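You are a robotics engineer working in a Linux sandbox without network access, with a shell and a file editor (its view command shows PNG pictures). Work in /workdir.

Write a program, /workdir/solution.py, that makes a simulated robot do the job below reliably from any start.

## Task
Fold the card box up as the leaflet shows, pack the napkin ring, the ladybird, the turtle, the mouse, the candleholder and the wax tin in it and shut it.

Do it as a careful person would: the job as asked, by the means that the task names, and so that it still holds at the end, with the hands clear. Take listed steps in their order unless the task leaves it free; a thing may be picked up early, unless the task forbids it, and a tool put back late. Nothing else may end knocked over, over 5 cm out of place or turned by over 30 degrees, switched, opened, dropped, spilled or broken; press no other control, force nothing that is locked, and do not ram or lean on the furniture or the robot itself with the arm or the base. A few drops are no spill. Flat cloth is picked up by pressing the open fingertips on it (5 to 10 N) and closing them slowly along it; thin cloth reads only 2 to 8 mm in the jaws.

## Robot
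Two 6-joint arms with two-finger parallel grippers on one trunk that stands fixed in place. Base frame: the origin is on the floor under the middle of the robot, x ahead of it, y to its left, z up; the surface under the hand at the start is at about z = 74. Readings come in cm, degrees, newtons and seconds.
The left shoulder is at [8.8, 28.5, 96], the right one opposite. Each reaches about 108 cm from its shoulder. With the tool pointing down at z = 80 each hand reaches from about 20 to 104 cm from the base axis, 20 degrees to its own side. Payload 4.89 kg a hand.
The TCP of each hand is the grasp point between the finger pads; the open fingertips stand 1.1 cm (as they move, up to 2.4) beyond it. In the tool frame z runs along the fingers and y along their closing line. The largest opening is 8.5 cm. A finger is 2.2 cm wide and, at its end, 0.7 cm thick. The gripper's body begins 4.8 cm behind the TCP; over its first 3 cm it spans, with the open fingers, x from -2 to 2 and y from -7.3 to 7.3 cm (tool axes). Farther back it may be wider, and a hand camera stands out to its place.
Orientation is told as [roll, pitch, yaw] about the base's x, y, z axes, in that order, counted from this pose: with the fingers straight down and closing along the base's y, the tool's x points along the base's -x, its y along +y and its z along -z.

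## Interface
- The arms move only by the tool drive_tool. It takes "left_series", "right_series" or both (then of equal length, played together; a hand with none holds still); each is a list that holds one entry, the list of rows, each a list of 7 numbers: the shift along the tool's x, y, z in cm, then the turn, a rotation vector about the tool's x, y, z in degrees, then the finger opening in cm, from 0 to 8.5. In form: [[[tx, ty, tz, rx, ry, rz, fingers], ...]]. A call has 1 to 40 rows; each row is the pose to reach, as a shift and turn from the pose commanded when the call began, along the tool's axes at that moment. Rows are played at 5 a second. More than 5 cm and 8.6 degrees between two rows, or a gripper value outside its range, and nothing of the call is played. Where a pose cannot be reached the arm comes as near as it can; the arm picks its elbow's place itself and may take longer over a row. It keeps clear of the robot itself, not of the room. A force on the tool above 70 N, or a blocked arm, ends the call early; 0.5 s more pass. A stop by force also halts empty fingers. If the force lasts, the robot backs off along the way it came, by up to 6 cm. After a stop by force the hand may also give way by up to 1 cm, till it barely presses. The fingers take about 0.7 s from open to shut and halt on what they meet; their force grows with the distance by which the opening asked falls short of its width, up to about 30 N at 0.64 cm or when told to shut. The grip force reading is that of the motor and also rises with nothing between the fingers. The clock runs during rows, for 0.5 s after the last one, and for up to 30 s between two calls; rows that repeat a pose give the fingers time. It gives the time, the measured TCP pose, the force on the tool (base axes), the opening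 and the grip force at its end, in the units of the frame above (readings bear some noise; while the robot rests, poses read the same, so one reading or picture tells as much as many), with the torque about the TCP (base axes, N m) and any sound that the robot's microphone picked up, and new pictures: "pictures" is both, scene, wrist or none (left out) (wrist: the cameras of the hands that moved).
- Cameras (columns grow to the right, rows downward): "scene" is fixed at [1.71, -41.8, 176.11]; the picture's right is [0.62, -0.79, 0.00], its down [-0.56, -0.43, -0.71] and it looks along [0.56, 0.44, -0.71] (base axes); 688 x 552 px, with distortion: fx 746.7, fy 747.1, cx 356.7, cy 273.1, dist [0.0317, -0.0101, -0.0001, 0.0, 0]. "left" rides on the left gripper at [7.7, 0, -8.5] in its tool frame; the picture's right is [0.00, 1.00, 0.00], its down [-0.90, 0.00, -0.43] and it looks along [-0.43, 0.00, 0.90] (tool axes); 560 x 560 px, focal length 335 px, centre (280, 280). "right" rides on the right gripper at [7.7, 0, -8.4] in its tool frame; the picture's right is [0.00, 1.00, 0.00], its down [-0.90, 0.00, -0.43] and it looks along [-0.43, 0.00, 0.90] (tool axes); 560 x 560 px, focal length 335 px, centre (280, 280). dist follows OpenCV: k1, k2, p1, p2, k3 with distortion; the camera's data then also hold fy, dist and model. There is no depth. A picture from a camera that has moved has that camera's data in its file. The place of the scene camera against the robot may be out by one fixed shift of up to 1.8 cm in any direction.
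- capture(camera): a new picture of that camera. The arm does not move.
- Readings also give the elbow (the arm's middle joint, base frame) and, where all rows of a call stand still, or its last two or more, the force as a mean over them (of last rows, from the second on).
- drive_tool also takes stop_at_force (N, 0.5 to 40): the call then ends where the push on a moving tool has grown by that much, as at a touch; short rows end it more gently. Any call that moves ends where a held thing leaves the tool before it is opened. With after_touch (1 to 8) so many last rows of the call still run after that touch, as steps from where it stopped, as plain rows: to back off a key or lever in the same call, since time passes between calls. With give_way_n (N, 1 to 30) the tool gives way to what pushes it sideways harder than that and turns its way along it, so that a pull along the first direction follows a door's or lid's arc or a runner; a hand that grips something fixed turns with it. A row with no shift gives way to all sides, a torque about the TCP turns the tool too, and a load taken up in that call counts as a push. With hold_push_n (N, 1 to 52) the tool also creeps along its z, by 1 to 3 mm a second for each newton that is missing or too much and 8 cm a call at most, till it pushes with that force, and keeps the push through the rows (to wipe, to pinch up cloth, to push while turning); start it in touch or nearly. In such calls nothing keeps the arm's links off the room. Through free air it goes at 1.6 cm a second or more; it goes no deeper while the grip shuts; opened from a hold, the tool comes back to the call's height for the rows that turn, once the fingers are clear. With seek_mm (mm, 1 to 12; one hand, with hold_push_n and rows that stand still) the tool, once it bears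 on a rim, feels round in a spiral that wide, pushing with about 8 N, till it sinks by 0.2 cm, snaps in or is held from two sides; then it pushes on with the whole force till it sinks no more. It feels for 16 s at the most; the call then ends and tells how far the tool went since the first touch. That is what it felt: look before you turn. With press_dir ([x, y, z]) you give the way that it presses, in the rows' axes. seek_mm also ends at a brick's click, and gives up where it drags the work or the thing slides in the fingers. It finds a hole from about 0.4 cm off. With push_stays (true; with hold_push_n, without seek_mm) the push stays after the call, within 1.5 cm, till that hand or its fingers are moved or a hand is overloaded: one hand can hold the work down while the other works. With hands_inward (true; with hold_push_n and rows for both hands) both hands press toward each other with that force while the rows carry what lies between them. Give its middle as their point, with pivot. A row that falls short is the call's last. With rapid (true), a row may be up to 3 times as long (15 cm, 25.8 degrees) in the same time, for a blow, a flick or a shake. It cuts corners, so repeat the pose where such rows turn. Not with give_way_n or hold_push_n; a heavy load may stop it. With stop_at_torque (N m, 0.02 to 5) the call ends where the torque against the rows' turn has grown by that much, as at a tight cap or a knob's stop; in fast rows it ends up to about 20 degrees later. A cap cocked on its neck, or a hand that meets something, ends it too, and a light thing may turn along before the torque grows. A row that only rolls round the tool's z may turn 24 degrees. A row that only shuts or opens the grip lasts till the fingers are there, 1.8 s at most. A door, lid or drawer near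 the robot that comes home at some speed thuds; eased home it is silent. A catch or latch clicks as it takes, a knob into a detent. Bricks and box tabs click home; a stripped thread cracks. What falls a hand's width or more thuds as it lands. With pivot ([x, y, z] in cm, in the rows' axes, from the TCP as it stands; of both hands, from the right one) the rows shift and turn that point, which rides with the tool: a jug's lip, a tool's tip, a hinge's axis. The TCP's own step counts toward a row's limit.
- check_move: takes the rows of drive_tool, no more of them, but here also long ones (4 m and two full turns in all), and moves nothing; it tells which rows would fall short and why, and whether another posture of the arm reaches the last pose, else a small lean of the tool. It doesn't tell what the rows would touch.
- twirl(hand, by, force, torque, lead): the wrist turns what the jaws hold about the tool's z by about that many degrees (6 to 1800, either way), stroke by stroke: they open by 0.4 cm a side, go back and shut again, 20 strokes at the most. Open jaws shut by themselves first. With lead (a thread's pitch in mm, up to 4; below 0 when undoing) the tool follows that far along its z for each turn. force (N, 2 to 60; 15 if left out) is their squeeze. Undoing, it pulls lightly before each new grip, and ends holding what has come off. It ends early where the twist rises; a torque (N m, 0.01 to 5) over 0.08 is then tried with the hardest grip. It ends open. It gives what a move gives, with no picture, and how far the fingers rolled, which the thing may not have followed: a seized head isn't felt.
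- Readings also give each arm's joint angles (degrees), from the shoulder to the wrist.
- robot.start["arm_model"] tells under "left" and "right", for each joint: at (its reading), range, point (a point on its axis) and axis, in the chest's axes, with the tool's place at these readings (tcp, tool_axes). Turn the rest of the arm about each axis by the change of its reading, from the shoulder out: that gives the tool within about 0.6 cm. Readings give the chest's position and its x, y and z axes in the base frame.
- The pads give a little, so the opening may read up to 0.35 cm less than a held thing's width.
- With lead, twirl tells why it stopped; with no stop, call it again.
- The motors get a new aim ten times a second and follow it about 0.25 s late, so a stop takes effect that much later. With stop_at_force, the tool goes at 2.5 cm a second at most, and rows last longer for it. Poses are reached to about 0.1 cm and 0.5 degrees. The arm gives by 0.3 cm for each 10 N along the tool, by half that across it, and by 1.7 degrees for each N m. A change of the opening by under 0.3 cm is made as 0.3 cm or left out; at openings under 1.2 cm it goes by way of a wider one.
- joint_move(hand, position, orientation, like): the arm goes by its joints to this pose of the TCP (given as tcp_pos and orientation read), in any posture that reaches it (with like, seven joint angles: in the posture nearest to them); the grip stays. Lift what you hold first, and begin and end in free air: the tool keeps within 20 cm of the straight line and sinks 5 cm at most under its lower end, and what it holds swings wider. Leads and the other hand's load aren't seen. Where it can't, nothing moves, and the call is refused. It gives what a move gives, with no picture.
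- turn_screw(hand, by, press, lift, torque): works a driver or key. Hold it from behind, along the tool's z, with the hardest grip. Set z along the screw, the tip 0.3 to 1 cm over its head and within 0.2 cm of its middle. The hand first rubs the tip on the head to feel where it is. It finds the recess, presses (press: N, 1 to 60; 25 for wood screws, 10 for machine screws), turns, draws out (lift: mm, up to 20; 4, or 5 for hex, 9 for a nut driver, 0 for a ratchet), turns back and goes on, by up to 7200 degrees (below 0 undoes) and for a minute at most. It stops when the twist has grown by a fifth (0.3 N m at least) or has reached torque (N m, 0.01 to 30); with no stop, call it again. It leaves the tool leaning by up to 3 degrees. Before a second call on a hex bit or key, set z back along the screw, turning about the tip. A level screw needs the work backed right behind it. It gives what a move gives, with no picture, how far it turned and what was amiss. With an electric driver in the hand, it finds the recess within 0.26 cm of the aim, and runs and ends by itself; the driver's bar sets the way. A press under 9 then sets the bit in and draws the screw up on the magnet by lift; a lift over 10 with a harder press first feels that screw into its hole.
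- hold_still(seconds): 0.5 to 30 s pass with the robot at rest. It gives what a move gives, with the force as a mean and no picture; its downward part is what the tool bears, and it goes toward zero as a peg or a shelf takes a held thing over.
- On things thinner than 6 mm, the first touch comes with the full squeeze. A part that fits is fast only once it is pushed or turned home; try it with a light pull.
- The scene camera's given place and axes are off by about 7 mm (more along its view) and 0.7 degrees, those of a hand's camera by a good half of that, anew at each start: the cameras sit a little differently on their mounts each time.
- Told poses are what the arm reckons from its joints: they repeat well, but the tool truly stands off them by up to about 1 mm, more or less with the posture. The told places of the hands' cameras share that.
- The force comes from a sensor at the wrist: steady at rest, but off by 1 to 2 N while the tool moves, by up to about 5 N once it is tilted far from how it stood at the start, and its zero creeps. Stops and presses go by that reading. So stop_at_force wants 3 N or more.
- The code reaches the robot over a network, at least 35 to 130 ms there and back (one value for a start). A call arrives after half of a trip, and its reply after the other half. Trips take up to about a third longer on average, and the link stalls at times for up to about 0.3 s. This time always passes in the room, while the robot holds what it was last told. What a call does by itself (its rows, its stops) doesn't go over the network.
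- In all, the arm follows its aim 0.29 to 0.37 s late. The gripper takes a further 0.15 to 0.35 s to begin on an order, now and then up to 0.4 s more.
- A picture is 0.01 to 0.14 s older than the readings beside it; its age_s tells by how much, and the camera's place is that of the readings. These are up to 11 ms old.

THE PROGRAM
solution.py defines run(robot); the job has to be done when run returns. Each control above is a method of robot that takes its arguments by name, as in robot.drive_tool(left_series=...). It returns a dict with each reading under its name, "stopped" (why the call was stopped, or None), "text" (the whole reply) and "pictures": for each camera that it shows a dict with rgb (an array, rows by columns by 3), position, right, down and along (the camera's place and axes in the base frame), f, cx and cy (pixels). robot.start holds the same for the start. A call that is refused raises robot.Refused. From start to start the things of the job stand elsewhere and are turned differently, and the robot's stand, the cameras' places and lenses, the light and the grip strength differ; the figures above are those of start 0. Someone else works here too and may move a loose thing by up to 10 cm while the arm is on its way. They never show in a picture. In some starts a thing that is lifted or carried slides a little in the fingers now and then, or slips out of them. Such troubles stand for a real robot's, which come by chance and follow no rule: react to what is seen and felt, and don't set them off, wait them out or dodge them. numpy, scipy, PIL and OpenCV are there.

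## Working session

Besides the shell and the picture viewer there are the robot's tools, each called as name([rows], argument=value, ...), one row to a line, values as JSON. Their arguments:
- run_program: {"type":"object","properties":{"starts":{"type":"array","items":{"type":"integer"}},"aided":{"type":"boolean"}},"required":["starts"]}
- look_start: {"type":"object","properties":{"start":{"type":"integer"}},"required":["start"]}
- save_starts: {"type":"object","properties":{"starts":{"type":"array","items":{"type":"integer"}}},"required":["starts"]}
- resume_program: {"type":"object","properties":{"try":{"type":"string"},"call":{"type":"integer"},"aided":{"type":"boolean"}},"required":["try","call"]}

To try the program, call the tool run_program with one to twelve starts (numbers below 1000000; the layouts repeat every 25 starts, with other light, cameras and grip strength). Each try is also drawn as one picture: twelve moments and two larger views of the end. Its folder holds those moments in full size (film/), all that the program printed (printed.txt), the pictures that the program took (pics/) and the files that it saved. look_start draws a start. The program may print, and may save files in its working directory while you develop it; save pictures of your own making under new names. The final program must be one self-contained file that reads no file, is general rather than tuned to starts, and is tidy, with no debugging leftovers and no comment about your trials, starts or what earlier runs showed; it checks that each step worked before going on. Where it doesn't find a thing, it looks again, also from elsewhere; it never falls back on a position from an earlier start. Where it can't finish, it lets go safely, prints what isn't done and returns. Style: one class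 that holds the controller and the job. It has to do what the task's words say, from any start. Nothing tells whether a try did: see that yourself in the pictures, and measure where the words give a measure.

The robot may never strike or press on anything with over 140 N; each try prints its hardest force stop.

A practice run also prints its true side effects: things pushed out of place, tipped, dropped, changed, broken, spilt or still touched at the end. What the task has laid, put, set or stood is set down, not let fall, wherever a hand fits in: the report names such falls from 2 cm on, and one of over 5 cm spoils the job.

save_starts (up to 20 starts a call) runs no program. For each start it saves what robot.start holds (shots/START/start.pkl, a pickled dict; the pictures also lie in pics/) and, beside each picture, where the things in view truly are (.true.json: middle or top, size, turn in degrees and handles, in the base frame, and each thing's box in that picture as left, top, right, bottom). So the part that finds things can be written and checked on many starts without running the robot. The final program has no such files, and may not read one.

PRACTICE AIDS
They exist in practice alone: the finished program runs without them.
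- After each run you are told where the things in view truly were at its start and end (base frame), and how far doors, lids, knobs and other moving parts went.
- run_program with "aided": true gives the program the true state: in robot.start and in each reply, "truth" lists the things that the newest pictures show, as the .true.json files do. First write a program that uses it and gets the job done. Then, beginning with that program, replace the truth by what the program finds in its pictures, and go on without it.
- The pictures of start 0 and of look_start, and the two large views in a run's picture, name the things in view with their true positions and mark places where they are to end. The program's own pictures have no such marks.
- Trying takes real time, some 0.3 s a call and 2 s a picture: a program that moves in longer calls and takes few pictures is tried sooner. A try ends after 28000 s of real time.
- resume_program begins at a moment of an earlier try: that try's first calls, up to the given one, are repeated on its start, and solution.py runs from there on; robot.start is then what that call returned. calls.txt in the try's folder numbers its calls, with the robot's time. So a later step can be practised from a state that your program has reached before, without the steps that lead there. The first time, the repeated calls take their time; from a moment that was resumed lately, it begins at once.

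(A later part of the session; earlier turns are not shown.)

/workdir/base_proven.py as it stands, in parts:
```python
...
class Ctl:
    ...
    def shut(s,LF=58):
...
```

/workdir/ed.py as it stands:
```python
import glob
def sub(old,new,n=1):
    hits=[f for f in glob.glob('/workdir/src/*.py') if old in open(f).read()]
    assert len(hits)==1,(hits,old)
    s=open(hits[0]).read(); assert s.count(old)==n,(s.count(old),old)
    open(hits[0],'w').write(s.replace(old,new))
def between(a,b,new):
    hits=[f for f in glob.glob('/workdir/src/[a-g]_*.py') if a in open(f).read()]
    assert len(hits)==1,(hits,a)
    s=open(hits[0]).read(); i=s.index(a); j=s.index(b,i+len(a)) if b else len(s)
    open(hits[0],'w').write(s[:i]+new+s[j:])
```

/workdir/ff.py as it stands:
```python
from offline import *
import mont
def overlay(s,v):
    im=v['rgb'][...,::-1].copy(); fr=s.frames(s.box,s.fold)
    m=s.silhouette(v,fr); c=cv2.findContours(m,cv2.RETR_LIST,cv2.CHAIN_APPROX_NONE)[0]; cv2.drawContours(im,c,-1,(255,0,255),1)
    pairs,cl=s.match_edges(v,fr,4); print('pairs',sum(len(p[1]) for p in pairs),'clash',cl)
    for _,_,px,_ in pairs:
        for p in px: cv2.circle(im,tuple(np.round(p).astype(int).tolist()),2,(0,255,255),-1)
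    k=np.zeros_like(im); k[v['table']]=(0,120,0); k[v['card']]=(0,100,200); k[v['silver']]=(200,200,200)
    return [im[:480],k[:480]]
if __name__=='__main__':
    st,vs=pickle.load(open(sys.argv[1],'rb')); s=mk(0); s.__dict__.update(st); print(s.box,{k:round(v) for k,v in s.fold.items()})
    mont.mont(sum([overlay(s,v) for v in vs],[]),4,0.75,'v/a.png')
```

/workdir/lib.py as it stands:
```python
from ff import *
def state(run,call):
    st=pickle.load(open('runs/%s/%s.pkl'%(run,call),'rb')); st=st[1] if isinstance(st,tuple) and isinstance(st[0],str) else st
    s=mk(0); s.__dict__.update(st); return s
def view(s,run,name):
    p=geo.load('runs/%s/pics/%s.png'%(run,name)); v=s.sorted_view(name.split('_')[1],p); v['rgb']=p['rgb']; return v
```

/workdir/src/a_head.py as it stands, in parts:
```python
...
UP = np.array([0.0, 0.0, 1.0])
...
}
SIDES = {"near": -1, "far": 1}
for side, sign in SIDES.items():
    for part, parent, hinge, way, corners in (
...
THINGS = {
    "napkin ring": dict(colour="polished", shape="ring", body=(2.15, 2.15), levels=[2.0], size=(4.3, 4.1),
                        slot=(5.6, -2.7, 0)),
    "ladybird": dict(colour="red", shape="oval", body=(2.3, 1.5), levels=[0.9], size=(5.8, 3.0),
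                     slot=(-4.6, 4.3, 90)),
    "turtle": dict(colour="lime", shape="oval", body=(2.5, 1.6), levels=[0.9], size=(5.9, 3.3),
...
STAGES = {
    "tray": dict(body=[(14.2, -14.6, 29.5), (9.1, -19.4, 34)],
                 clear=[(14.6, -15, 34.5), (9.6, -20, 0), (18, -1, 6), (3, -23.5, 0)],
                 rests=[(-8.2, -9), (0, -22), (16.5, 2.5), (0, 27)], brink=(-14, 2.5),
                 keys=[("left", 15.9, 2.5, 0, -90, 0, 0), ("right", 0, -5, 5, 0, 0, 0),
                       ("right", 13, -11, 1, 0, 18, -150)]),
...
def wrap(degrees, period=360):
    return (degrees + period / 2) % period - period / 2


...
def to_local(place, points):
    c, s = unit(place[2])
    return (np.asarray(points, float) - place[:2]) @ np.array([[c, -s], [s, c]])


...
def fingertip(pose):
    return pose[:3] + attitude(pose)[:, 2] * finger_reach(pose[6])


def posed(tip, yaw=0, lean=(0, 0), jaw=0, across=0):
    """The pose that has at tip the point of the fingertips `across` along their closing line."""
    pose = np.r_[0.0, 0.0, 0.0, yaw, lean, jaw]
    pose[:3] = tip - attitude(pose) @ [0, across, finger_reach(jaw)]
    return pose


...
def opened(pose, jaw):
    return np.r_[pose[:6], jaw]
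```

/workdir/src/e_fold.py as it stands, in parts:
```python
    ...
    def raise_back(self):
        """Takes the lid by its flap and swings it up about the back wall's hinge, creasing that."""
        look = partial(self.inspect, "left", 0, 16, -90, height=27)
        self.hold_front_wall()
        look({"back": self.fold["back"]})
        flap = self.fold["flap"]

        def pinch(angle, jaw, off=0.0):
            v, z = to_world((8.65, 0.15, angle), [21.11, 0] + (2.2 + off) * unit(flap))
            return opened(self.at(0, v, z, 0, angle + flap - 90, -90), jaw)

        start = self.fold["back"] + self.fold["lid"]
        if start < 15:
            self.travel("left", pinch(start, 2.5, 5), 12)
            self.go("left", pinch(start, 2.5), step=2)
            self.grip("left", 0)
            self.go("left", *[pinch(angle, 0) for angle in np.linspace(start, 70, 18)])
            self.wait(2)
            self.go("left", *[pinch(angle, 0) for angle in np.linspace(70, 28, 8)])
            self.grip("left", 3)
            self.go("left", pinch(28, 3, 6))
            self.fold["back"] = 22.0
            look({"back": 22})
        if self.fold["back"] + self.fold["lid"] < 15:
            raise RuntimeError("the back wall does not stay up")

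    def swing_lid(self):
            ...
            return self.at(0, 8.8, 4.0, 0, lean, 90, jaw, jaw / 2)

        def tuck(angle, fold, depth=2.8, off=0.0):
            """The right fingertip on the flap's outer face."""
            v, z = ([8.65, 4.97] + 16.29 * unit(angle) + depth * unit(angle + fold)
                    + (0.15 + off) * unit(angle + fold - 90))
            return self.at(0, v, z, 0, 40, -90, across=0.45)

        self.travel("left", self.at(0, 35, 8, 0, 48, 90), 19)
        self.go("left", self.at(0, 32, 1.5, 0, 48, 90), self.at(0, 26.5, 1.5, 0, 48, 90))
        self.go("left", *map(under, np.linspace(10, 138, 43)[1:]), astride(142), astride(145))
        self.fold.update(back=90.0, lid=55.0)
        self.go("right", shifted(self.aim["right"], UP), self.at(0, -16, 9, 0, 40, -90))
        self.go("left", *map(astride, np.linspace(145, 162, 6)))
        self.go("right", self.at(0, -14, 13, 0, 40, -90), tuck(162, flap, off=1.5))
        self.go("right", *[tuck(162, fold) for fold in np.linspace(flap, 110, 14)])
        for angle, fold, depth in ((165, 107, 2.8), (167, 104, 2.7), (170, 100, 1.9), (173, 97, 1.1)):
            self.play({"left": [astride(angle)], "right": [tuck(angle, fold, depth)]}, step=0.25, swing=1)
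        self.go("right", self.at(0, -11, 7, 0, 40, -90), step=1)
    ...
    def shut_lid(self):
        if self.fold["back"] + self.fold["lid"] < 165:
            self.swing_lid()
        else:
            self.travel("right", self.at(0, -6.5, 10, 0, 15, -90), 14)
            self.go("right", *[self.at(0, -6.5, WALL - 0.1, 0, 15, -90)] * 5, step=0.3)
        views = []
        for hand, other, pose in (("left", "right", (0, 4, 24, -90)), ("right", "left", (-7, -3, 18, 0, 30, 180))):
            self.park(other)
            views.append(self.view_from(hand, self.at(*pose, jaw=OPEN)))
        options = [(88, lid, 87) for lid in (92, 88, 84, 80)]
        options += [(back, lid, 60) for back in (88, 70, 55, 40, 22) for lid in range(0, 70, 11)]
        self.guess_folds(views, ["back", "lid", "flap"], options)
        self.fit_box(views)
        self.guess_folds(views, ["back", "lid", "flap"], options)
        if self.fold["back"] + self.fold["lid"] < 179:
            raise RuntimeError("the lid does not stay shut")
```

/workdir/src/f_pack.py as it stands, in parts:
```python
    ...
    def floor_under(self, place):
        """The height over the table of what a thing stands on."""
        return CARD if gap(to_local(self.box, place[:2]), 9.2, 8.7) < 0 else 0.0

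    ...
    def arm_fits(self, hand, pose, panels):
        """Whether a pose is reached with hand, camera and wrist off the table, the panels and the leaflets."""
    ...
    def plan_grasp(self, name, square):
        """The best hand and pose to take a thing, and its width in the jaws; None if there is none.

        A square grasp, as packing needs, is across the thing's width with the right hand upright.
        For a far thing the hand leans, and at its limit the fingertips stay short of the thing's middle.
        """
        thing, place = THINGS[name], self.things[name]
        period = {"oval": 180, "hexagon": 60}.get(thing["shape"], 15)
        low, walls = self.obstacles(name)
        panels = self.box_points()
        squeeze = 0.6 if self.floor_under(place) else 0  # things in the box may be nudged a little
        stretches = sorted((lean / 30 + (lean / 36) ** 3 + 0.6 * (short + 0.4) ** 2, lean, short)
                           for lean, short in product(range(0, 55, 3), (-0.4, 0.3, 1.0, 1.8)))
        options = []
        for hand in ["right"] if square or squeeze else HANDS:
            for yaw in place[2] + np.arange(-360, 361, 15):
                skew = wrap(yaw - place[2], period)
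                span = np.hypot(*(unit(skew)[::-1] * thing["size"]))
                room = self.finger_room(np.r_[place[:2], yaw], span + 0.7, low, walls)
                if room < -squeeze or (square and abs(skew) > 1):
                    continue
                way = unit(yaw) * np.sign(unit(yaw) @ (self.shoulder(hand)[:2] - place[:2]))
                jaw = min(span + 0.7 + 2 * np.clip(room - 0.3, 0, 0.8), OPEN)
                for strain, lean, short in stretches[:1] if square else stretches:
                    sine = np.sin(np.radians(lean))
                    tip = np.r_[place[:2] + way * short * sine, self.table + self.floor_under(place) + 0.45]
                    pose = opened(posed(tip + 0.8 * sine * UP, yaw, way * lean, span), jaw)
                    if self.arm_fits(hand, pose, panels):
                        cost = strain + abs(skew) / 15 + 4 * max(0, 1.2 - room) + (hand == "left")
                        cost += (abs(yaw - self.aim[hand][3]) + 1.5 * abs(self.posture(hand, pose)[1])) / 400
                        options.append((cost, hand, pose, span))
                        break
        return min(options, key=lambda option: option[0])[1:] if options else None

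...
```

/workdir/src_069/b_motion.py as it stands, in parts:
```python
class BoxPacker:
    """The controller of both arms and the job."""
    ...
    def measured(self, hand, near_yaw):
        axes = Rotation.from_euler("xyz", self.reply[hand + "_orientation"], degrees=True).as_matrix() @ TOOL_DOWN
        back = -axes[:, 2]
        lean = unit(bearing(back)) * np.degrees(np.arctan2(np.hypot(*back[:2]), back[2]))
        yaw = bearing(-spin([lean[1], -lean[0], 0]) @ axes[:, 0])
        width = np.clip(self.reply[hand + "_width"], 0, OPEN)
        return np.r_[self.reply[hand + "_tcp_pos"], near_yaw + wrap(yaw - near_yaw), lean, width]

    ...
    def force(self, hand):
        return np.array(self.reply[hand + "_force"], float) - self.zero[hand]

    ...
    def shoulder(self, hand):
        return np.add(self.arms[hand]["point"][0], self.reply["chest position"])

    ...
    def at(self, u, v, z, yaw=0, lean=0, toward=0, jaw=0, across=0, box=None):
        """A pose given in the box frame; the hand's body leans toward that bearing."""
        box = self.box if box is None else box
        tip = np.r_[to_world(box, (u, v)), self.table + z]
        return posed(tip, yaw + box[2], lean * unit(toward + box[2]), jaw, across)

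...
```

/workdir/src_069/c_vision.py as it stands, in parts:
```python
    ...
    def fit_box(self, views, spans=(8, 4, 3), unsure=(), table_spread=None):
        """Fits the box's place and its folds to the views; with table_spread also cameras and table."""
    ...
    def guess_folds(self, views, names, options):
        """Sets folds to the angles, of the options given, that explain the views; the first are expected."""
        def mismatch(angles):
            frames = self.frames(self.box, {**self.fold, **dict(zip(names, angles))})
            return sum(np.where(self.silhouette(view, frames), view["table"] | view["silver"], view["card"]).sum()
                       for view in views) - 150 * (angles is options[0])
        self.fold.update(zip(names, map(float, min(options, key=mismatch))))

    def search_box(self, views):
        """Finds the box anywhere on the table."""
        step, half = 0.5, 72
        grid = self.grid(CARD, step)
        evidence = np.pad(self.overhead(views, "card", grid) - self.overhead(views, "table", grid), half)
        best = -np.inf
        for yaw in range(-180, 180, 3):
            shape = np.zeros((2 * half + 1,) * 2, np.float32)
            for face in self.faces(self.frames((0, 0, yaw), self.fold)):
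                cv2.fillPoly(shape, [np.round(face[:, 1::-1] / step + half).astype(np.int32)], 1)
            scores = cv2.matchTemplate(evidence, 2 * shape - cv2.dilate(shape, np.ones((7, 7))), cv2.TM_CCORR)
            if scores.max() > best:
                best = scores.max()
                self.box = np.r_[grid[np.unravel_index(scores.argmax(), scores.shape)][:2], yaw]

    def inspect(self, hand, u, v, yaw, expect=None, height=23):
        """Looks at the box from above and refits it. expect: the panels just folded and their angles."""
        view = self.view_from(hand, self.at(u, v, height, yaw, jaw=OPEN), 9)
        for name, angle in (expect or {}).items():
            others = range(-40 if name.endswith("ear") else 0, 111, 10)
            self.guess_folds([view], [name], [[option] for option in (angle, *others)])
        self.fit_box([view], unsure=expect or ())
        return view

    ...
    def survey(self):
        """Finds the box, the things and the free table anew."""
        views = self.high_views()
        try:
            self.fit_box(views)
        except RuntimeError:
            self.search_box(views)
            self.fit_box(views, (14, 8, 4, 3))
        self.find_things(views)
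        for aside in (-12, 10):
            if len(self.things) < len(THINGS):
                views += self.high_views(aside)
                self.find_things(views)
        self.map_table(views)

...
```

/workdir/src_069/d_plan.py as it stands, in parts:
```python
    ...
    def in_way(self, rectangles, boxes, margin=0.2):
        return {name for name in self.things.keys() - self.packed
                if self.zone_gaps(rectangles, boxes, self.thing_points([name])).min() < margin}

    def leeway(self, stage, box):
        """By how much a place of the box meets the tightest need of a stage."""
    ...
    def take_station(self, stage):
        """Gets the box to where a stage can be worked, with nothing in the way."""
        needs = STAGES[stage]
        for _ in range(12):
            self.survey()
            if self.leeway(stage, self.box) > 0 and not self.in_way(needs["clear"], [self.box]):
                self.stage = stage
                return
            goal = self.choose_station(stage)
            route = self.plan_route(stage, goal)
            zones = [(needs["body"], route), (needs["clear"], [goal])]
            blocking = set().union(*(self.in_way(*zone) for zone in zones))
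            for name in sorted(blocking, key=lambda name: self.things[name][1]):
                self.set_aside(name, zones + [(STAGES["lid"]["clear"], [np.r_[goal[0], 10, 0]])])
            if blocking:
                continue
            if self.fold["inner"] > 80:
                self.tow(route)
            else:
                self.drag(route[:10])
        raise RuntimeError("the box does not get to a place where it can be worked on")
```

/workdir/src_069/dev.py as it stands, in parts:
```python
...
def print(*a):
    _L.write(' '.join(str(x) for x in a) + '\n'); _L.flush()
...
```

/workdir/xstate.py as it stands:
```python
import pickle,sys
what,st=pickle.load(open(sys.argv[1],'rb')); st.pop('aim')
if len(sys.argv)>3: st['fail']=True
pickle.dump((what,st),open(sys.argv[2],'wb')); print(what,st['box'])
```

```bash
cd /workdir && python3 - <<'E'
from ed import *
sub('''        stretches = sorted((lean / 30 + (lean / 36) ** 3 + 0.6 * (short + 0.4) ** 2, lean, short)
                           for lean, short in product(range(0, 55, 3), (-0.4, 0.3, 1.0, 1.8)))
''','')
sub('''                for strain, lean, short in stretches[:1] if square else stretches:
                    sine = np.sin(np.radians(lean))
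                    tip = np.r_[place[:2] + way * short * sine, self.table + self.floor_under(place) + 0.45]
                    pose = opened(posed(tip + 0.8 * sine * UP, yaw, way * lean, span), jaw)
                    if self.arm_fits(hand, pose, panels):
                        cost = strain + abs(skew) / 15 + 4 * max(0, 1.2 - room) + (hand == "left")
''','''                for short, lean in [(0, 0)] if square else product((0, 0.7, 1.4), range(0, 55, 3)):
                    sine = np.sin(np.radians(lean))
                    tip = np.r_[place[:2] + way * (short - sine), self.table + self.floor_under(place) + 0.45]
                    pose = opened(posed(tip + 0.8 * sine * UP, yaw, way * lean, span), jaw)
                    if self.arm_fits(hand, pose, panels):
                        cost = abs(skew) / 15 + lean / 10 + 3 * short + 4 * max(0, 1.2 - room) + (hand == "left")
''')
sub('''For a far thing the hand leans, and at its limit the fingertips stay short of the thing's middle.''','''For a far thing the hand leans; at the end of its reach it takes the thing short of its middle.''')
sub('''        """Gets the box to where a stage can be worked, with nothing in the way."""
        needs = STAGES[stage]
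        for _ in range(12):
            self.survey()
            if self.leeway(stage, self.box) > 0 and not self.in_way(needs["clear"], [self.box]):
''','''        """Gets the box to where a stage can be worked, with nothing in the way.

        Far things are fetched nearer at once, before standing panels bar the hands' way to them.
        """
        needs = STAGES[stage]
        for _ in range(12):
            self.survey()
            far = {name for name, place in self.things.items()
                   if np.linalg.norm(place[:2] - self.shoulder("right")[:2]) > 100 and self.plan_grasp(name, False)}
            if self.leeway(stage, self.box) > 0 and not self.in_way(needs["clear"], [self.box]) and not far:
''')
sub('''blocking = set().union(*(self.in_way(*zone) for zone in zones))''','''blocking = far.union(*(self.in_way(*zone) for zone in zones))''')
E
cat > t8.py <<'E'
from lib import *
import glob,re,time
seen=set()
for run in sorted(glob.glob('runs/0[57]*_*')):
    run=run[5:]; k=int(run.split('start')[1])%25
    sts=sorted(glob.glob('runs/%s/survey*.pkl'%run),key=lambda f:int(re.findall(r'survey(\d+)',f)[0]))
    if not sts or k in seen or int(re.findall(r'survey(\d+)',sts[0])[0])>40: continue
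    seen.add(k); s=state(run,sts[0].split('/')[-1][:-4]); out=[]; t0=time.time()
    for n,p in s.things.items():
        d=np.linalg.norm(p[:2]-s.shoulder('right')[:2])
        if d>93:
            x=s.plan_grasp(n,False); out.append('%s(%.0f,%.0f) d%.0f %s'%(n[0],*p[:2],d,x and '%s lean%.0f skew%.0f'%(x[0][0],np.hypot(*x[1][4:6]),wrap(x[1][3]-p[2],180) if THINGS[n]['shape']=='oval' else 0)))
    print(k,'; '.join(out),'%.0fs'%(time.time()-t0))
E
python3 t8.py | sort -n
```

```text
0 l(99,-4) d100 r lean24 skew0 1s
1  0s
2 c(98,-5) d99 r lean21 skew0 1s
3  0s
4 m(98,-22) d94 r lean12 skew0 1s
5 t(97,1) d100 r lean30 skew-30 1s
6  0s
7 t(97,-20) d93 r lean9 skew0; m(96,-10) d96 r lean21 skew15 1s
8  0s
9 c(96,-4) d98 r lean18 skew0 1s
10  0s
11 l(102,-22) d98 r lean21 skew0; t(100,-31) d94 r lean9 skew0 1s
12 t(103,-1) d105 l lean48 skew15; w(110,-24) d106 r lean48 skew0 1s
13 m(100,-25) d96 r lean12 skew0 1s
14 m(99,-27) d94 r lean9 skew0 1s
15 t(96,5) d101 r lean33 skew0 1s
16 n(97,-8) d97 r lean15 skew0 1s
17 c(97,-6) d98 r lean18 skew0; n(100,-24) d96 r lean12 skew0; t(90,-1) d93 r lean15 skew0 2s
18 t(96,-4) d98 r lean21 skew0 1s
19 m(102,-18) d99 r lean21 skew0 1s
20 c(100,-31) d95 r lean12 skew0 1s
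21  0s
22  0s
23  0s
24 n(103,-27) d98 r lean18 skew0 1s
```

```bash
cd /workdir && python3 - <<'E'
from ed import *
sub('''    def search_box(self, views):
''','''    def guess_lid(self, views):
        """Looks how far the lid is over: shut, nearly shut or standing open."""
        options = [(88, lid, 87) for lid in (92, 88, 84, 80)]
        options += [(back, lid, 60) for back in range(22, 89, 11) for lid in range(0, 78, 7)]
        self.guess_folds(views, LID, options)

    def search_box(self, views):
''')
sub('''SIDES = {"near": -1, "far": 1}
''','''LID = ["back", "lid", "flap"]
SIDES = {"near": -1, "far": 1}
''')
sub('''        except RuntimeError:
            self.search_box(views)
            self.fit_box(views, (14, 8, 4, 3))
''','''        except RuntimeError:
            raised = self.fold["back"] > 5
            for _ in range(2):
                self.search_box(views)
                if raised:
                    self.guess_lid(views)
            self.fit_box(views, (14, 8, 4, 3), unsure=LID if raised else ())
''')
E
cat > t9.py <<'E'
from lib import *
import time
for run,names,truth in (('069_start86017',('571_left','572_right','574_left','575_right'),'74.1 7.3 31.8 63.2'),('069_start86017',('601_left','602_right','604_left','605_right'),'')):
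  for init in ((88,92,87),(55,44,60),(22,0,60)):
    s=state('070_start86017','state443'); s.fold.update(zip(LID,map(float,init))); t0=time.time()
    vs=[view(s,run,n) for n in names]; s.high_views=lambda aside=0: list(vs)
    try: s.survey(); print('ok',end=' ')
    except RuntimeError as e: print(e,end=' ')
    print(s.box,[round(s.fold[n]) for n in LID],truth,'%.0fs'%(time.time()-t0),s.packed)
E
python3 t9.py
```

```text
the box does not look as expected [  75.    10.5 -180. ] [44, 77, 60] 74.1 7.3 31.8 63.2 2s ['napkin ring', 'ladybird', 'turtle', 'mouse', 'candleholder', 'wax tin']
ok [74.13  7.27 -0.05] [32, 63, 60] 74.1 7.3 31.8 63.2 1s ['napkin ring', 'ladybird', 'turtle', 'mouse', 'candleholder', 'wax tin']
ok [74.16  7.14 -0.01] [30, 66, 59] 74.1 7.3 31.8 63.2 2s ['napkin ring', 'ladybird', 'turtle', 'mouse', 'candleholder', 'wax tin']
ok [74.17  7.17  0.07] [31, 65, 61]  2s ['napkin ring', 'ladybird', 'turtle', 'mouse', 'candleholder', 'wax tin']
ok [74.18  7.17  0.06] [31, 65, 61]  1s ['napkin ring', 'ladybird', 'turtle', 'mouse', 'candleholder', 'wax tin']
the box does not look as expected [ 74.   10.5 -90. ] [77, 70, 60]  2s ['napkin ring', 'ladybird', 'turtle', 'mouse', 'candleholder', 'wax tin']
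```

```bash
cd /workdir && python3 - <<'E'
from ed import *
sub('''            for _ in range(2):
                self.search_box(views)
                if raised:
                    self.guess_lid(views)
            self.fit_box(views, (14, 8, 4, 3), unsure=LID if raised else ())
''','''            for turn in (45, 9):
                self.search_box(views, turn)
                if raised:
                    self.guess_lid(views)
            self.fit_box(views, (14, 8, 4, 3), unsure=LID if raised else ())
''')
sub('''    def search_box(self, views):
        """Finds the box anywhere on the table."""''','''    def search_box(self, views, turn):
        """Finds the box anywhere on the table, turned by up to this much from how it was last seen."""''')
sub('''        for yaw in range(-180, 180, 3):
            shape''','''        for yaw in self.box[2] + np.arange(-turn, turn + 1, 3):
            shape''')
sub('''        self.search_box(views)
        self.fit_box(views, (14, 8, 4, 3), table_spread=2.0)''','''        self.search_box(views, 180)
        self.fit_box(views, (14, 8, 4, 3), table_spread=2.0)''')
E
cat > t9.py <<'E'
from lib import *
import time
for run,names,truth in (('069_start86017',('571_left','572_right','574_left','575_right'),'74.1 7.3 31.8 63.2'),('069_start86017',('601_left','602_right','604_left','605_right'),'')):
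  for init in ((88,92,87),(55,44,60),(22,0,60),(88,66,60)):
   for dy in (0,7):
    s=state('070_start86017','state443'); s.fold.update(zip(LID,map(float,init))); t0=time.time(); s.box[1]+=dy
    vs=[view(s,run,n) for n in names]; s.high_views=lambda aside=0: list(vs)
    for k in range(2):
        try: s.survey(); print('ok',k,end=' '); break
        except RuntimeError as e: print('FAIL',end=' ')
    print(init,s.box,[round(s.fold[n]) for n in LID],truth,'%.0fs'%(time.time()-t0),len(s.packed))
E
python3 t9.py
```

```text
FAIL FAIL (88, 92, 87) [75.   11.   -0.02] [88, 35, 60] 74.1 7.3 31.8 63.2 4s 6
FAIL FAIL (88, 92, 87) [75.   11.   -0.02] [88, 35, 60] 74.1 7.3 31.8 63.2 4s 6
ok 0 (55, 44, 60) [74.13  7.27 -0.05] [32, 63, 60] 74.1 7.3 31.8 63.2 1s 6
ok 0 (55, 44, 60) [74.16  7.14 -0.01] [30, 66, 59] 74.1 7.3 31.8 63.2 2s 6
FAIL ok 1 (22, 0, 60) [74.16  7.14 -0.01] [30, 66, 59] 74.1 7.3 31.8 63.2 4s 6
FAIL ok 1 (22, 0, 60) [74.16  7.14 -0.01] [30, 66, 59] 74.1 7.3 31.8 63.2 4s 6
FAIL FAIL (88, 66, 60) [75.   11.   -0.02] [88, 35, 60] 74.1 7.3 31.8 63.2 4s 6
FAIL FAIL (88, 66, 60) [75.   11.   -0.02] [88, 35, 60] 74.1 7.3 31.8 63.2 4s 6
FAIL FAIL (88, 92, 87) [75.   11.   -0.02] [88, 7, 60]  4s 6
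FAIL FAIL (88, 92, 87) [75.   11.   -0.02] [88, 7, 60]  4s 6
ok 0 (55, 44, 60) [74.18  7.17  0.06] [31, 65, 61]  1s 6
ok 0 (55, 44, 60) [74.17  7.17  0.07] [31, 65, 61]  2s 6
FAIL ok 1 (22, 0, 60) [74.17  7.17  0.07] [31, 65, 61]  4s 6
FAIL ok 1 (22, 0, 60) [74.17  7.17  0.07] [31, 65, 61]  4s 6
FAIL FAIL (88, 66, 60) [75.   11.   -0.02] [88, 7, 60]  4s 6
FAIL FAIL (88, 66, 60) [75.   11.   -0.02] [88, 7, 60]  4s 6
```

```bash
cd /workdir && python3 - <<'E'
from ed import *
sub('''            raised = self.fold["back"] > 5
            for turn in (45, 9):
                self.search_box(views, turn)
                if raised:
                    self.guess_lid(views)
            self.fit_box(views, (14, 8, 4, 3), unsure=LID if raised else ())
''','''            self.relocate(views)
''')
sub('''    def search_box(self, views, turn):
        """Finds the box anywhere on the table, turned by up to this much from how it was last seen."""''','''    def search_box(self, views, yaws):
        """Finds the box anywhere on the table, at one of these yaws."""''')
sub('''        for yaw in self.box[2] + np.arange(-turn, turn + 1, 3):
''','''        for yaw in yaws:
''')
sub('self.search_box(views, 180)','self.search_box(views, range(-180, 180, 3))')
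sub('''    def inspect(self, hand, u, v, yaw''','''    def relocate(self, views):
        """Finds the box after it has moved. Once the lid is raised, that may stand anywhere up to shut."""
        yaws = self.box[2] + np.arange(-45, 46, 3)
        if self.fold["back"] < 5:
            self.search_box(views, yaws)
            return self.fit_box(views, (14, 8, 4, 3))
        for back, lid in ((22, 0), (33, 55), (55, 55), (88, 92)):
            self.fold.update(back=back, lid=lid)
            self.search_box(views, yaws)
            self.guess_lid(views)
            with suppress(RuntimeError):
                return self.fit_box(views, (14, 8, 4, 3), unsure=LID)
        raise RuntimeError("the box is not found")

    def inspect(self, hand, u, v, yaw''')
between('''        options = [(88, lid, 87) for lid in (92, 88, 84, 80)]
        options += [(back, lid, 60) for back in (88, 70, 55, 40, 22)''','''        if self.fold["back"] + self.fold["lid"] < 179''','''        self.guess_lid(views)
        self.fit_box(views)
        self.guess_lid(views)
''')
E
python3 t9.py; tail -18 src/e_fold.py
```

```text
ok 0 (88, 92, 87) [74.16  7.14 -0.01] [30, 66, 59] 74.1 7.3 31.8 63.2 3s 6
ok 0 (88, 92, 87) [74.16  7.14 -0.01] [30, 66, 59] 74.1 7.3 31.8 63.2 3s 6
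ok 0 (55, 44, 60) [74.13  7.27 -0.05] [32, 63, 60] 74.1 7.3 31.8 63.2 1s 6
ok 0 (55, 44, 60) [74.16  7.14 -0.01] [30, 66, 59] 74.1 7.3 31.8 63.2 3s 6
ok 0 (22, 0, 60) [74.16  7.14 -0.01] [30, 66, 59] 74.1 7.3 31.8 63.2 3s 6
ok 0 (22, 0, 60) [74.16  7.14 -0.01] [30, 66, 59] 74.1 7.3 31.8 63.2 3s 6
ok 0 (88, 66, 60) [74.16  7.14 -0.01] [30, 66, 59] 74.1 7.3 31.8 63.2 3s 6
ok 0 (88, 66, 60) [74.16  7.14 -0.01] [30, 66, 59] 74.1 7.3 31.8 63.2 2s 6
ok 0 (88, 92, 87) [74.18  7.17  0.07] [31, 65, 61]  3s 6
ok 0 (88, 92, 87) [74.18  7.17  0.07] [31, 65, 61]  3s 6
ok 0 (55, 44, 60) [74.18  7.17  0.06] [31, 65, 61]  1s 6
ok 0 (55, 44, 60) [74.18  7.17  0.07] [31, 65, 61]  3s 6
ok 0 (22, 0, 60) [74.18  7.17  0.07] [31, 65, 61]  3s 6
ok 0 (22, 0, 60) [74.18  7.17  0.07] [31, 65, 61]  3s 6
ok 0 (88, 66, 60) [74.18  7.17  0.07] [31, 65, 61]  3s 6
ok 0 (88, 66, 60) [74.18  7.17  0.07] [31, 65, 61]  3s 6
        self.go("right", shifted(self.aim["right"], UP))
        self.fold.update(back=88.0, lid=92.0, flap=87.0)

    def shut_lid(self):
        if self.fold["back"] + self.fold["lid"] < 165:
            self.swing_lid()
        else:
            self.travel("right", self.at(0, -6.5, 10, 0, 15, -90), 14)
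            self.go("right", *[self.at(0, -6.5, WALL - 0.1, 0, 15, -90)] * 5, step=0.3)
        views = []
        for hand, other, pose in (("left", "right", (0, 4, 24, -90)), ("right", "left", (-7, -3, 18, 0, 30, 180))):
            self.park(other)
            views.append(self.view_from(hand, self.at(*pose, jaw=OPEN)))
        self.guess_lid(views)
        self.fit_box(views)
        self.guess_lid(views)
        if self.fold["back"] + self.fold["lid"] < 179:
            raise RuntimeError("the lid does not stay shut")
```

```bash
cd /workdir && python3 - <<'E'
from ed import *
sub('for lid in range(0, 78, 7)]','for lid in range(0, 71, 7)]')
sub('''        flap = self.fold["flap"]

        def under(angle):
            """One finger under the lid; it slides toward the hinge as the hand opens."""
            width = np.interp(angle, [58, 85], [0, jaw])
            back = min(angle - np.interp(angle, [20, 70], [0, 8]), 90)
            reach = np.interp(angle, [55, 98, 140], [13.7, 6.3, 6.6])
''','''        flap, bent = self.fold["flap"], np.clip(self.fold["lid"], 8, 46)

        def under(angle):
            """One finger under the lid. It pushes near the hinge till the back wall is up, or the wings would jam."""
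            marks = (55, 72, 88, 88 + bent, 100 + 0.82 * bent)
            reach = np.interp(angle, marks, (13.7, 10.8, 2, 2, 6.6))
            width = np.interp(angle, marks, (0, 3.6, 4, 4, jaw))
            back = min(angle - np.interp(angle, [20, 70], [0, bent]), 90)
''')
sub('''self.at(0, 35, 8, 0, 48, 90), 19)''','''self.at(0, 35, 8, 0, 48, 90), 24)''')
sub('''np.linspace(10, 138, 43)[1:]''','''np.r_[13:70:3, 70:139:2]''')
E
cat > exp_fine.py <<'E'

_drive = BoxPacker.drive
def _fine(s, hands, rows, **o):
    if len(rows) > 12 and not o and hands == ['left'] and abs(np.hypot(*rows[0, 0, 4:6]) - 48) < 0.1 and rows[0, 0, 2] < s.table + 25 and len(set(rows[:, 0, 3].round(1))) == 1:
        for i in range(0, len(rows), 4):
            r = _drive(s, hands, rows[i:i + 4], **o)
            t = s.robot.capture(camera='scene')
            T = {short(x['name'][9:]): round(x['now']) for x in s.robot.truth if 'now' in x}
            b = s.robot.T['card box']['centre']
            print('   row', np.r_[to_local(s.box, fingertip(s.measured('left', 0))[:2])[1], fingertip(s.measured('left', 0))[2] - s.table].round(1), 'F', s.force('left')[1:], 'R', s.force('right')[1:], b[1], {k: T.get(k) for k in ('BW', 'lid', 'RBE', 'RLW') if k in T})
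            if r: return r
        return None
    return _drive(s, hands, rows, **o)
BoxPacker.drive = _fine
E
TRIES=2 EXP=exp_fine.py ./mk dev 1 "" 069_start86017 471
```

```text
1538 solution.py
```

resume_program(try="069_start86017", call=471, aided=true)

```text
start 86017: the program ran to its end; ended at 1215 s after 142 calls; force stops 0; side effects: none; picture: runs/078_start86017/film.png
truly, at the start (base frame, cm): card box middle [78.7, 22.1, 74.1], turned 28.0 degrees; napkin ring middle [99.8, -23.6, 75.0], turned 30.0 degrees; card box inside top [78.7, 22.3, 74.3], turned 28.0 degrees; ladybird middle [82.9, -13.4, 74.9], turned 2.0 degrees; turtle middle [89.9, -1.2, 74.9], turned -100.0 degrees; mouse middle [70.2, -10.1, 75.0], turned 176.0 degrees; candleholder middle [96.9, -5.8, 75.0], turned 157.0 degrees; wax tin middle [81.0, -6.9, 74.9], turned -130.0 degrees; card box left lid wing middle [59.2, 36.7, 74.1], turned to 0.0 degrees (shut 90.0, open 0.0); card box left back ear middle [63.4, 26.6, 74.1], turned to 0.0 degrees (shut 90.0, open 0.0); card box lid middle [68.7, 41.3, 74.1], turned to -0.0 degrees (shut 90.0, open 0.0); card box back wall middle [73.6, 32.0, 74.1], turned to -0.0 degrees (shut 90.0, open 0.0); card box left side middle [68.5, 16.8, 74.1], turned to 0.0 degrees (shut 90.0, open 0.0); card box lid flap middle [64.1, 50.3, 74.1], turned to 0.0 degrees (shut 90.0, open 0.0); card box right lid wing middle [77.9, 46.5, 74.1], turned to 0.0 degrees (shut 90.0, open 0.0); card box right back ear middle [83.9, 37.3, 74.1], turned to 0.0 degrees (shut 90.0, open 0.0)
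truly, at the end (base frame, cm): tray middle [79.0, -29.5, 75.2], turned -90.0 degrees; card box wall top middle [74.0, 0.8, 79.0], turned to 81.1 degrees (shut 90.0, open 0.0)
truly, parts that move: card box left lid wing turns from 90 (shut) to 0 (open) degrees: 0 at the start, 0 to 107.1 on the way, 87.7 at the end; card box left back ear turns from 90 (shut) to 0 (open) degrees: 0 at the start, 0 to 171.1 on the way, 89.6 at the end; card box lid turns from 90 (shut) to 0 (open) degrees: -0 at the start, -0 to 106.6 on the way, 92.5 at the end; card box back wall turns from 90 (shut) to 0 (open) degrees: -0 at the start, -0 to 87.6 on the way, 87.3 at the end; card box left side turns from 90 (shut) to 0 (open) degrees: 0 at the start, 0 to 90 on the way, 89.2 at the end; card box lid flap turns from 90 (shut) to 0 (open) degrees: 0 at the start, 0 to 101.6 on the way, 87.1 at the end; card box right lid wing turns from 90 (shut) to 0 (open) degrees: 0 at the start, 0 to 118.7 on the way, 89.4 at the end; card box right back ear turns from 90 (shut) to 0 (open) degrees: 0 at the start, 0 to 169.7 on the way, 89.6 at the end
```

```bash
cd /workdir && ./L 200; python3 xstate.py runs/070_start86017/state443.pkl runs/069_start86017/state504.pkl f;  TRIES=2 EXP=exp_fine.py ./mk dev 1 "" 069_start86017 504
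```

```text
/workdir/runs/078_start86017
#471 t1002 shut the lid
   #477 t1015 fit [74.06  9.77 -0.34]   err [ 0.06 -0.13 -0.34] | FW=90 IW=98 LBE=94 LFE=90 LS=90 RFE=90 RS=89 WT=81
   row [26.2  6.4] F [1. 1.] R [ 0.4 11.9] 9.9 {'lid': 18}
   row [24.6  9.7] F [0.7 0.4] R [ 0.5 11.8] 9.9 {'lid': 22, 'RLW': 90}
   row [22.3 12.7] F [1.1 0.5] R [ 0.4 12. ] 9.9 {'lid': 29, 'RLW': 90}
   row [19.5 14.4] F [1.9 0.9] R [ 0.3 11.9] 9.9 {'lid': 39, 'RLW': 90}
   row [16.4 13.3] F [2.4 1.8] R [ 0.3 11.8] 9.9 {'lid': 46, 'RLW': 90}
   row [13.8 10.4] F [1.8 2.5] R [ 0.  11.9] 9.9 {'lid': 59, 'RLW': 90}
   row [12.1  6.7] F [ 7.6 11.5] R [-0.1 11.7] 9.9 {'BW': 33, 'lid': 81, 'RBE': 92}
   row [11.5  6.5] F [18.7 27.9] R [-5.4 12.5] 9.5 {'BW': 33, 'lid': 81, 'RBE': 101}
   row [10.2  7.2] F [3.6 1. ] R [-5.6 13.7] 9.5 {'BW': 37, 'lid': 78}
   row [9.4 8.6] F [4.  2.5] R [-5.5 13.8] 9.5 {'BW': 39, 'lid': 77}
   row [8.8 8.5] F [9.9 7.9] R [-5.4 13.4] 9.5 {'BW': 40, 'lid': 77}
   row [8.1 8.1] F [13.9  9.2] R [-8.1 12.9] 9.4 {'BW': 50, 'lid': 71}
   row [7.3 7.5] F [9.6 8. ] R [-7.9 12.8] 9.4 {'BW': 60, 'lid': 67, 'RLW': 101}
   row [6.5 6.9] F [4.  8.4] R [-8.  12.7] 9.4 {'BW': 66, 'lid': 72, 'RLW': 118}
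   STOP 511 stopped in row 14 (left hand): the held thing left the tool; the commanded pose is now the measured one
   STOP 521 stopped in row 3 (left hand): the held thing left the tool; the commanded pose is now the measured one
   #531 t1094 fit [74.17  9.26 -0.95]   err [ 0.07 -0.14  0.05] | LLW=93 LS=89 lid=65 LF=59
Trying to shut the lid: the lid does not stay shut.
   #546 t1111 fit [74.19  9.2  -1.06]   err [ 0.09 -0.2  -0.06] | BW=36 LBE=104 RLW=90
   #546 t1111 survey [74.19  9.2  -1.06] edge 63.5 n(80,7) l(69,14) t(75,13) m(73,7) c(79,13) w(69,7)
   #552 t1125 fit [74.08  9.26 -0.97]   err [-0.02 -0.14  0.03] | RBE=104
   row [26.3  6.3] F [0.8 1.3] R [ 0.1 11.3] 9.4 {'BW': 36, 'lid': 64, 'RBE': 104}
   row [25.   8.9] F [1.2 1. ] R [-0.2 11.3] 9.4 {'BW': 36, 'lid': 64, 'RBE': 104}
   row [23.2 11.3] F [1.2 1. ] R [ 0.  11.5] 9.4 {'lid': 64, 'RLW': 90}
   row [20.9 12.5] F [1.2 1.2] R [-0.5 11.1] 9.4 {'lid': 64}
   row [18.6 11.1] F [1.1 1.4] R [-0.4 11.3] 9.4 {'lid': 64, 'RLW': 90}
   row [16.1  8.3] F [1.2 1.1] R [-0.3 11.4] 9.4 {'BW': 36, 'lid': 64, 'RLW': 90}
   row [14.5  4.6] F [0.8 1.4] R [-0.5 11.4] 9.4 {'BW': 36, 'lid': 64, 'RBE': 104}
   row [13.7  4.1] F [1.7 1.2] R [-0.5 10.9] 9.4 {'BW': 39, 'lid': 64, 'RBE': 104}
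   row [12.8  4.5] F [1.6 0.9] R [-0.2 11.3] 9.4 {'BW': 46, 'lid': 68, 'RBE': 104}
   row [12.   4.8] F [4.1 2.3] R [-0.4 10.8] 9.4 {'BW': 50, 'lid': 69, 'RBE': 105}
   row [11.1  5.2] F [5.1 5.8] R [ 0. 11.] 9.4 {'BW': 50, 'lid': 69, 'RBE': 106, 'RLW': 90}
   row [10.5  5.2] F [9.  6.3] R [-0.9 11. ] 9.4 {'BW': 52, 'lid': 68, 'RBE': 112, 'RLW': 90}
   row [9.5 5.2] F [8.7 7.4] R [-1. 11.] 9.3 {'BW': 62, 'lid': 62, 'RBE': 119, 'RLW': 90}
   row [6.3 6.3] F [ 3.4 -0.1] R [-0.9 11.2] 9.3 {'BW': 88, 'lid': 62, 'RBE': 104}
   #604 t1200 fit [74.32  9.04 -1.25]   err [ 0.12 -0.05 -0.25] | BW=87 LLW=88 lid=92 LF=87 RLW=89
The box is packed and shut.
#613 t1215 real 235 err [ 0.12 -0.05 -0.25] | 
shut the lid [ 7.39730143e+01  9.82719652e+00 -1.87061170e-02]
1538 solution.py
```

resume_program(try="069_start86017", call=504, aided=true)

```text
start 86017: the program ran to its end; ended at 1200 s after 82 calls; force stops 0; side effects: none; picture: runs/079_start86017/film.png
truly, at the start (base frame, cm): card box middle [78.7, 22.1, 74.1], turned 28.0 degrees; napkin ring middle [99.8, -23.6, 75.0], turned 30.0 degrees; card box inside top [78.7, 22.3, 74.3], turned 28.0 degrees; ladybird middle [82.9, -13.4, 74.9], turned 2.0 degrees; turtle middle [89.9, -1.2, 74.9], turned -100.0 degrees; mouse middle [70.2, -10.1, 75.0], turned 176.0 degrees; candleholder middle [96.9, -5.8, 75.0], turned 157.0 degrees; wax tin middle [81.0, -6.9, 74.9], turned -130.0 degrees; card box left lid wing middle [59.2, 36.7, 74.1], turned to 0.0 degrees (shut 90.0, open 0.0); card box left back ear middle [63.4, 26.6, 74.1], turned to 0.0 degrees (shut 90.0, open 0.0); card box lid middle [68.7, 41.3, 74.1], turned to -0.0 degrees (shut 90.0, open 0.0); card box back wall middle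 [73.6, 32.0, 74.1], turned to -0.0 degrees (shut 90.0, open 0.0); card box left side middle [68.5, 16.8, 74.1], turned to 0.0 degrees (shut 90.0, open 0.0); card box lid flap middle [64.1, 50.3, 74.1], turned to 0.0 degrees (shut 90.0, open 0.0); card box right lid wing middle [77.9, 46.5, 74.1], turned to 0.0 degrees (shut 90.0, open 0.0); card box right back ear middle [83.9, 37.3, 74.1], turned to 0.0 degrees (shut 90.0, open 0.0)
truly, at the end (base frame, cm): tray middle [79.0, -29.5, 75.2], turned -90.0 degrees; card box wall top middle [74.1, -1.5, 79.0], turned to 83.5 degrees (shut 90.0, open 0.0); card box front wall middle [74.1, -1.8, 76.6], turned to 89.4 degrees (shut 90.0, open 0.0); card box inner wall middle [74.1, -1.1, 76.7], turned to 95.6 degrees (shut 90.0, open 0.0); card box lid flap middle [74.1, -0.6, 77.0], turned to 86.9 degrees (shut 90.0, open 0.0)
truly, parts that move: card box left lid wing turns from 90 (shut) to 0 (open) degrees: 0 at the start, 0 to 111.6 on the way, 87.8 at the end; card box left back ear turns from 90 (shut) to 0 (open) degrees: 0 at the start, 0 to 147.1 on the way, 89.4 at the end; card box lid turns from 90 (shut) to 0 (open) degrees: -0 at the start, -0 to 110.2 on the way, 92.7 at the end; card box back wall turns from 90 (shut) to 0 (open) degrees: -0 at the start, -0 to 87.3 on the way, 87.3 at the end; card box left side turns from 90 (shut) to 0 (open) degrees: 0 at the start, 0 to 90 on the way, 89.9 at the end; card box lid flap turns from 90 (shut) to 0 (open) degrees: 0 at the start, 0 to 110 on the way, 86.9 at the end; card box right lid wing turns from 90 (shut) to 0 (open) degrees: 0 at the start, 0 to 115 on the way, 89.2 at the end; card box right back ear turns from 90 (shut) to 0 (open) degrees: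 0 at the start, 0 to 172 on the way, 89.5 at the end
```

```bash
cd /workdir && ./L 200
```

```text
/workdir/runs/079_start86017
#511 t1088 shut the lid
   #519 t1095 FIT FAILED [73.97  9.83 -0.02] err [-0.13  2.53 -0.02] | BW=32 LBE=103 LLW=93 LS=90 lid=63 LF=63 RLW=90 WT=83
   #519 t1095 FIT FAILED [ 70.5    2.5  -42.02] err [ -3.6   -4.8  -42.02] | 
   #519 t1095 fit [74.16  7.16  0.01] back=31 lid=65 flap=61  err [ 0.06 -0.14  0.01] | 
   #519 t1095 survey [74.16  7.16  0.01] edge 63.5 n(80,7) l(69,14) t(75,13) m(73,7) c(79,13) w(69,7)
   #525 t1110 fit [74.06  7.1   0.08]   err [-0.04 -0.2   0.08] | FW=90 IW=96 RBE=102 RS=89
   row [26.3  6.3] F [1.1 1.1] R [ 0.2 11.5] 7.3 {'BW': 32, 'lid': 63, 'RBE': 102}
   row [25.  9.] F [1.1 0.7] R [-0.3 11.6] 7.3 {'BW': 32, 'lid': 63}
   row [23.2 11.3] F [1.4 1.1] R [ 0.3 11.2] 7.3 {'lid': 63, 'RLW': 90}
   row [21.  12.5] F [1.6 1.4] R [ 0.  11.4] 7.3 {'lid': 63, 'RLW': 90}
   row [18.6 11.1] F [1.  1.2] R [ 0.2 11.7] 7.3 {'lid': 63, 'RLW': 90}
   row [16.2  8.4] F [1.  1.5] R [ 0.1 11.8] 7.3 {'BW': 32, 'lid': 63, 'RLW': 90}
   row [14.5  4.7] F [1.  1.2] R [ 0.1 11.7] 7.3 {'BW': 32, 'lid': 63, 'RBE': 102}
   row [13.7  4.1] F [1.4 1.4] R [ 0.  11.7] 7.3 {'BW': 36, 'lid': 70, 'RBE': 102, 'RLW': 90}
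   row [12.8  4.5] F [2.2 1.1] R [ 0.3 11.5] 7.3 {'BW': 43, 'lid': 72, 'RBE': 102, 'RLW': 90}
   row [12.   4.9] F [4.8 3.9] R [-0.1 11.8] 7.3 {'BW': 46, 'lid': 72, 'RBE': 105, 'RLW': 90}
   row [11.1  5.2] F [4.6 6.5] R [-0.2 11.5] 7.3 {'BW': 46, 'lid': 72, 'RBE': 105, 'RLW': 90}
   row [10.4  5.3] F [9.1 5.9] R [-1.2 12.5] 7.0 {'BW': 50, 'lid': 70, 'RBE': 110, 'RLW': 90}
   row [9.5 5.3] F [9.  7.2] R [-0.9 12. ] 7.0 {'BW': 60, 'lid': 64, 'RBE': 119, 'RLW': 90}
   row [6.3 6.4] F [3.5 0. ] R [-0.8 12.6] 7.0 {'BW': 85, 'lid': 60, 'RBE': 102}
   #577 t1184 fit [74.26  6.8   0.14]   err [ 0.16 -0.1   0.14] | BW=87 IW=96 LLW=88 lid=93 LF=87 RLW=89 WT=84
The box is packed and shut.
#586 t1200 real 122 err [ 0.16 -0.1   0.14] | 
```

```bash
cd /workdir; TRIES=2 EXP=exp_fine.py ./mk dev 1 "" 070_start86017 443
```

```text
1538 solution.py
```

resume_program(try="070_start86017", call=443, aided=true)

```text
start 86017: the program ran to its end; ended at 1059 s after 67 calls; force stops 0; side effects: none; picture: runs/080_start86017/film.png
truly, at the start (base frame, cm): card box middle [78.7, 22.1, 74.1], turned 28.0 degrees; napkin ring middle [99.8, -23.6, 75.0], turned 30.0 degrees; card box inside top [78.7, 22.3, 74.3], turned 28.0 degrees; ladybird middle [82.9, -13.4, 74.9], turned 2.0 degrees; turtle middle [89.9, -1.2, 74.9], turned -100.0 degrees; mouse middle [70.2, -10.1, 75.0], turned 176.0 degrees; candleholder middle [96.9, -5.8, 75.0], turned 157.0 degrees; wax tin middle [81.0, -6.9, 74.9], turned -130.0 degrees; card box left lid wing middle [59.2, 36.7, 74.1], turned to 0.0 degrees (shut 90.0, open 0.0); card box left back ear middle [63.4, 26.6, 74.1], turned to 0.0 degrees (shut 90.0, open 0.0); card box lid middle [68.7, 41.3, 74.1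], turned to -0.0 degrees (shut 90.0, open 0.0); card box back wall middle [73.6, 32.0, 74.1], turned to -0.0 degrees (shut 90.0, open 0.0); card box left side middle [68.5, 16.8, 74.1], turned to 0.0 degrees (shut 90.0, open 0.0); card box lid flap middle [64.1, 50.3, 74.1], turned to 0.0 degrees (shut 90.0, open 0.0); card box right lid wing middle [77.9, 46.5, 74.1], turned to 0.0 degrees (shut 90.0, open 0.0); card box right back ear middle [83.9, 37.3, 74.1], turned to 0.0 degrees (shut 90.0, open 0.0)
truly, at the end (base frame, cm): tray middle [79.0, -29.5, 75.2], turned -90.0 degrees; card box wall top middle [74.0, 1.3, 79.0], turned to 82.1 degrees (shut 90.0, open 0.0)
truly, parts that move: card box left lid wing turns from 90 (shut) to 0 (open) degrees: 0 at the start, 0 to 93 on the way, 92.4 at the end; card box left back ear turns from 90 (shut) to 0 (open) degrees: 0 at the start, 0 to 90.1 on the way, 89.4 at the end; card box lid turns from 90 (shut) to 0 (open) degrees: -0 at the start, -0 to 92.5 on the way, 92.5 at the end; card box back wall turns from 90 (shut) to 0 (open) degrees: -0 at the start, -0 to 90.5 on the way, 87.3 at the end; card box left side turns from 90 (shut) to 0 (open) degrees: 0 at the start, 0 to 90.1 on the way, 90.1 at the end; card box lid flap turns from 90 (shut) to 0 (open) degrees: 0 at the start, 0 to 102.8 on the way, 87.1 at the end; card box right lid wing turns from 90 (shut) to 0 (open) degrees: 0 at the start, 0 to 90.6 on the way, 90.2 at the end; card box right back ear turns from 90 (shut) to 0 (open) degrees: 0 at the start, 0 to 90.1 on the way, 89.4 at the end
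```

```bash
cd /workdir && ./L 200
```

```text
/workdir/runs/080_start86017
#443 t957 shut the lid
   #449 t969 fit [73.99  9.75  0.09]   err [ 0.09 -0.05  0.09] | FW=90 IW=97 LBE=90 LFE=90 LS=90 RBE=87 RS=90 WT=82
   row [26.2  6.4] F [0.5 1.1] R [-0.6 11.3] 9.8 {'lid': 3, 'RLW': 91}
   row [24.6  9.7] F [0.9 0.7] R [-0.5 11.1] 9.8 {'lid': 4, 'RLW': 91}
   row [22.3 12.6] F [1.9 0.8] R [-0.6 11.2] 9.8 {'lid': 7, 'RLW': 90}
   row [19.5 14.4] F [1.3 1.3] R [-0.7 11.4] 9.8 {'lid': 9, 'RLW': 90}
   row [16.5 13.3] F [1.2 1.6] R [-0.7 11.1] 9.8 {'lid': 11, 'RLW': 90}
   row [13.8 10.3] F [2.  1.1] R [-0.6 11.7] 9.8 {'lid': 11, 'RLW': 90}
   row [11.8  6.2] F [2.6 1.9] R [-0.5 11.6] 9.8 {'BW': 77, 'lid': 10, 'RBE': 89}
   row [10.8  5.2] F [2.5 0.7] R [-1.  11.1] 9.8 {'BW': 85, 'lid': 8, 'RBE': 89}
   row [10.2  7.2] F [2.1 0.2] R [-1.  11.2] 9.8 {'BW': 90, 'lid': 10, 'RBE': 90}
   row [9.3 8.4] F [3.2 1.7] R [-0.9 11.1] 9.8 {'BW': 90, 'lid': 16, 'RBE': 90}
   row [8.5 8.1] F [3.4 2.3] R [-0.8 11.4] 9.8 {'BW': 90, 'lid': 24, 'RBE': 90}
   row [7.6 7.6] F [2.4 1.8] R [-0.9 11.3] 9.8 {'BW': 90, 'lid': 33, 'RBE': 90}
   row [6.8 7. ] F [3.5 2. ] R [-0.9 11.4] 9.8 {'BW': 90, 'lid': 42, 'RBE': 90}
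   row [6.3 6.5] F [2.6 1.8] R [-1.2 11.6] 9.8 {'BW': 90, 'lid': 53, 'RBE': 90}
   #501 t1043 fit [74.11  9.53  0.15]   err [ 0.21 -0.07  0.15] | BW=87 LLW=92 lid=92 LF=87 RLW=90
The box is packed and shut.
#510 t1059 real 115 err [ 0.21 -0.07  0.15] | 
```

```bash
cd /workdir && TRIES=6 ./mk dev 1 ""
```

```text
1524 solution.py
```

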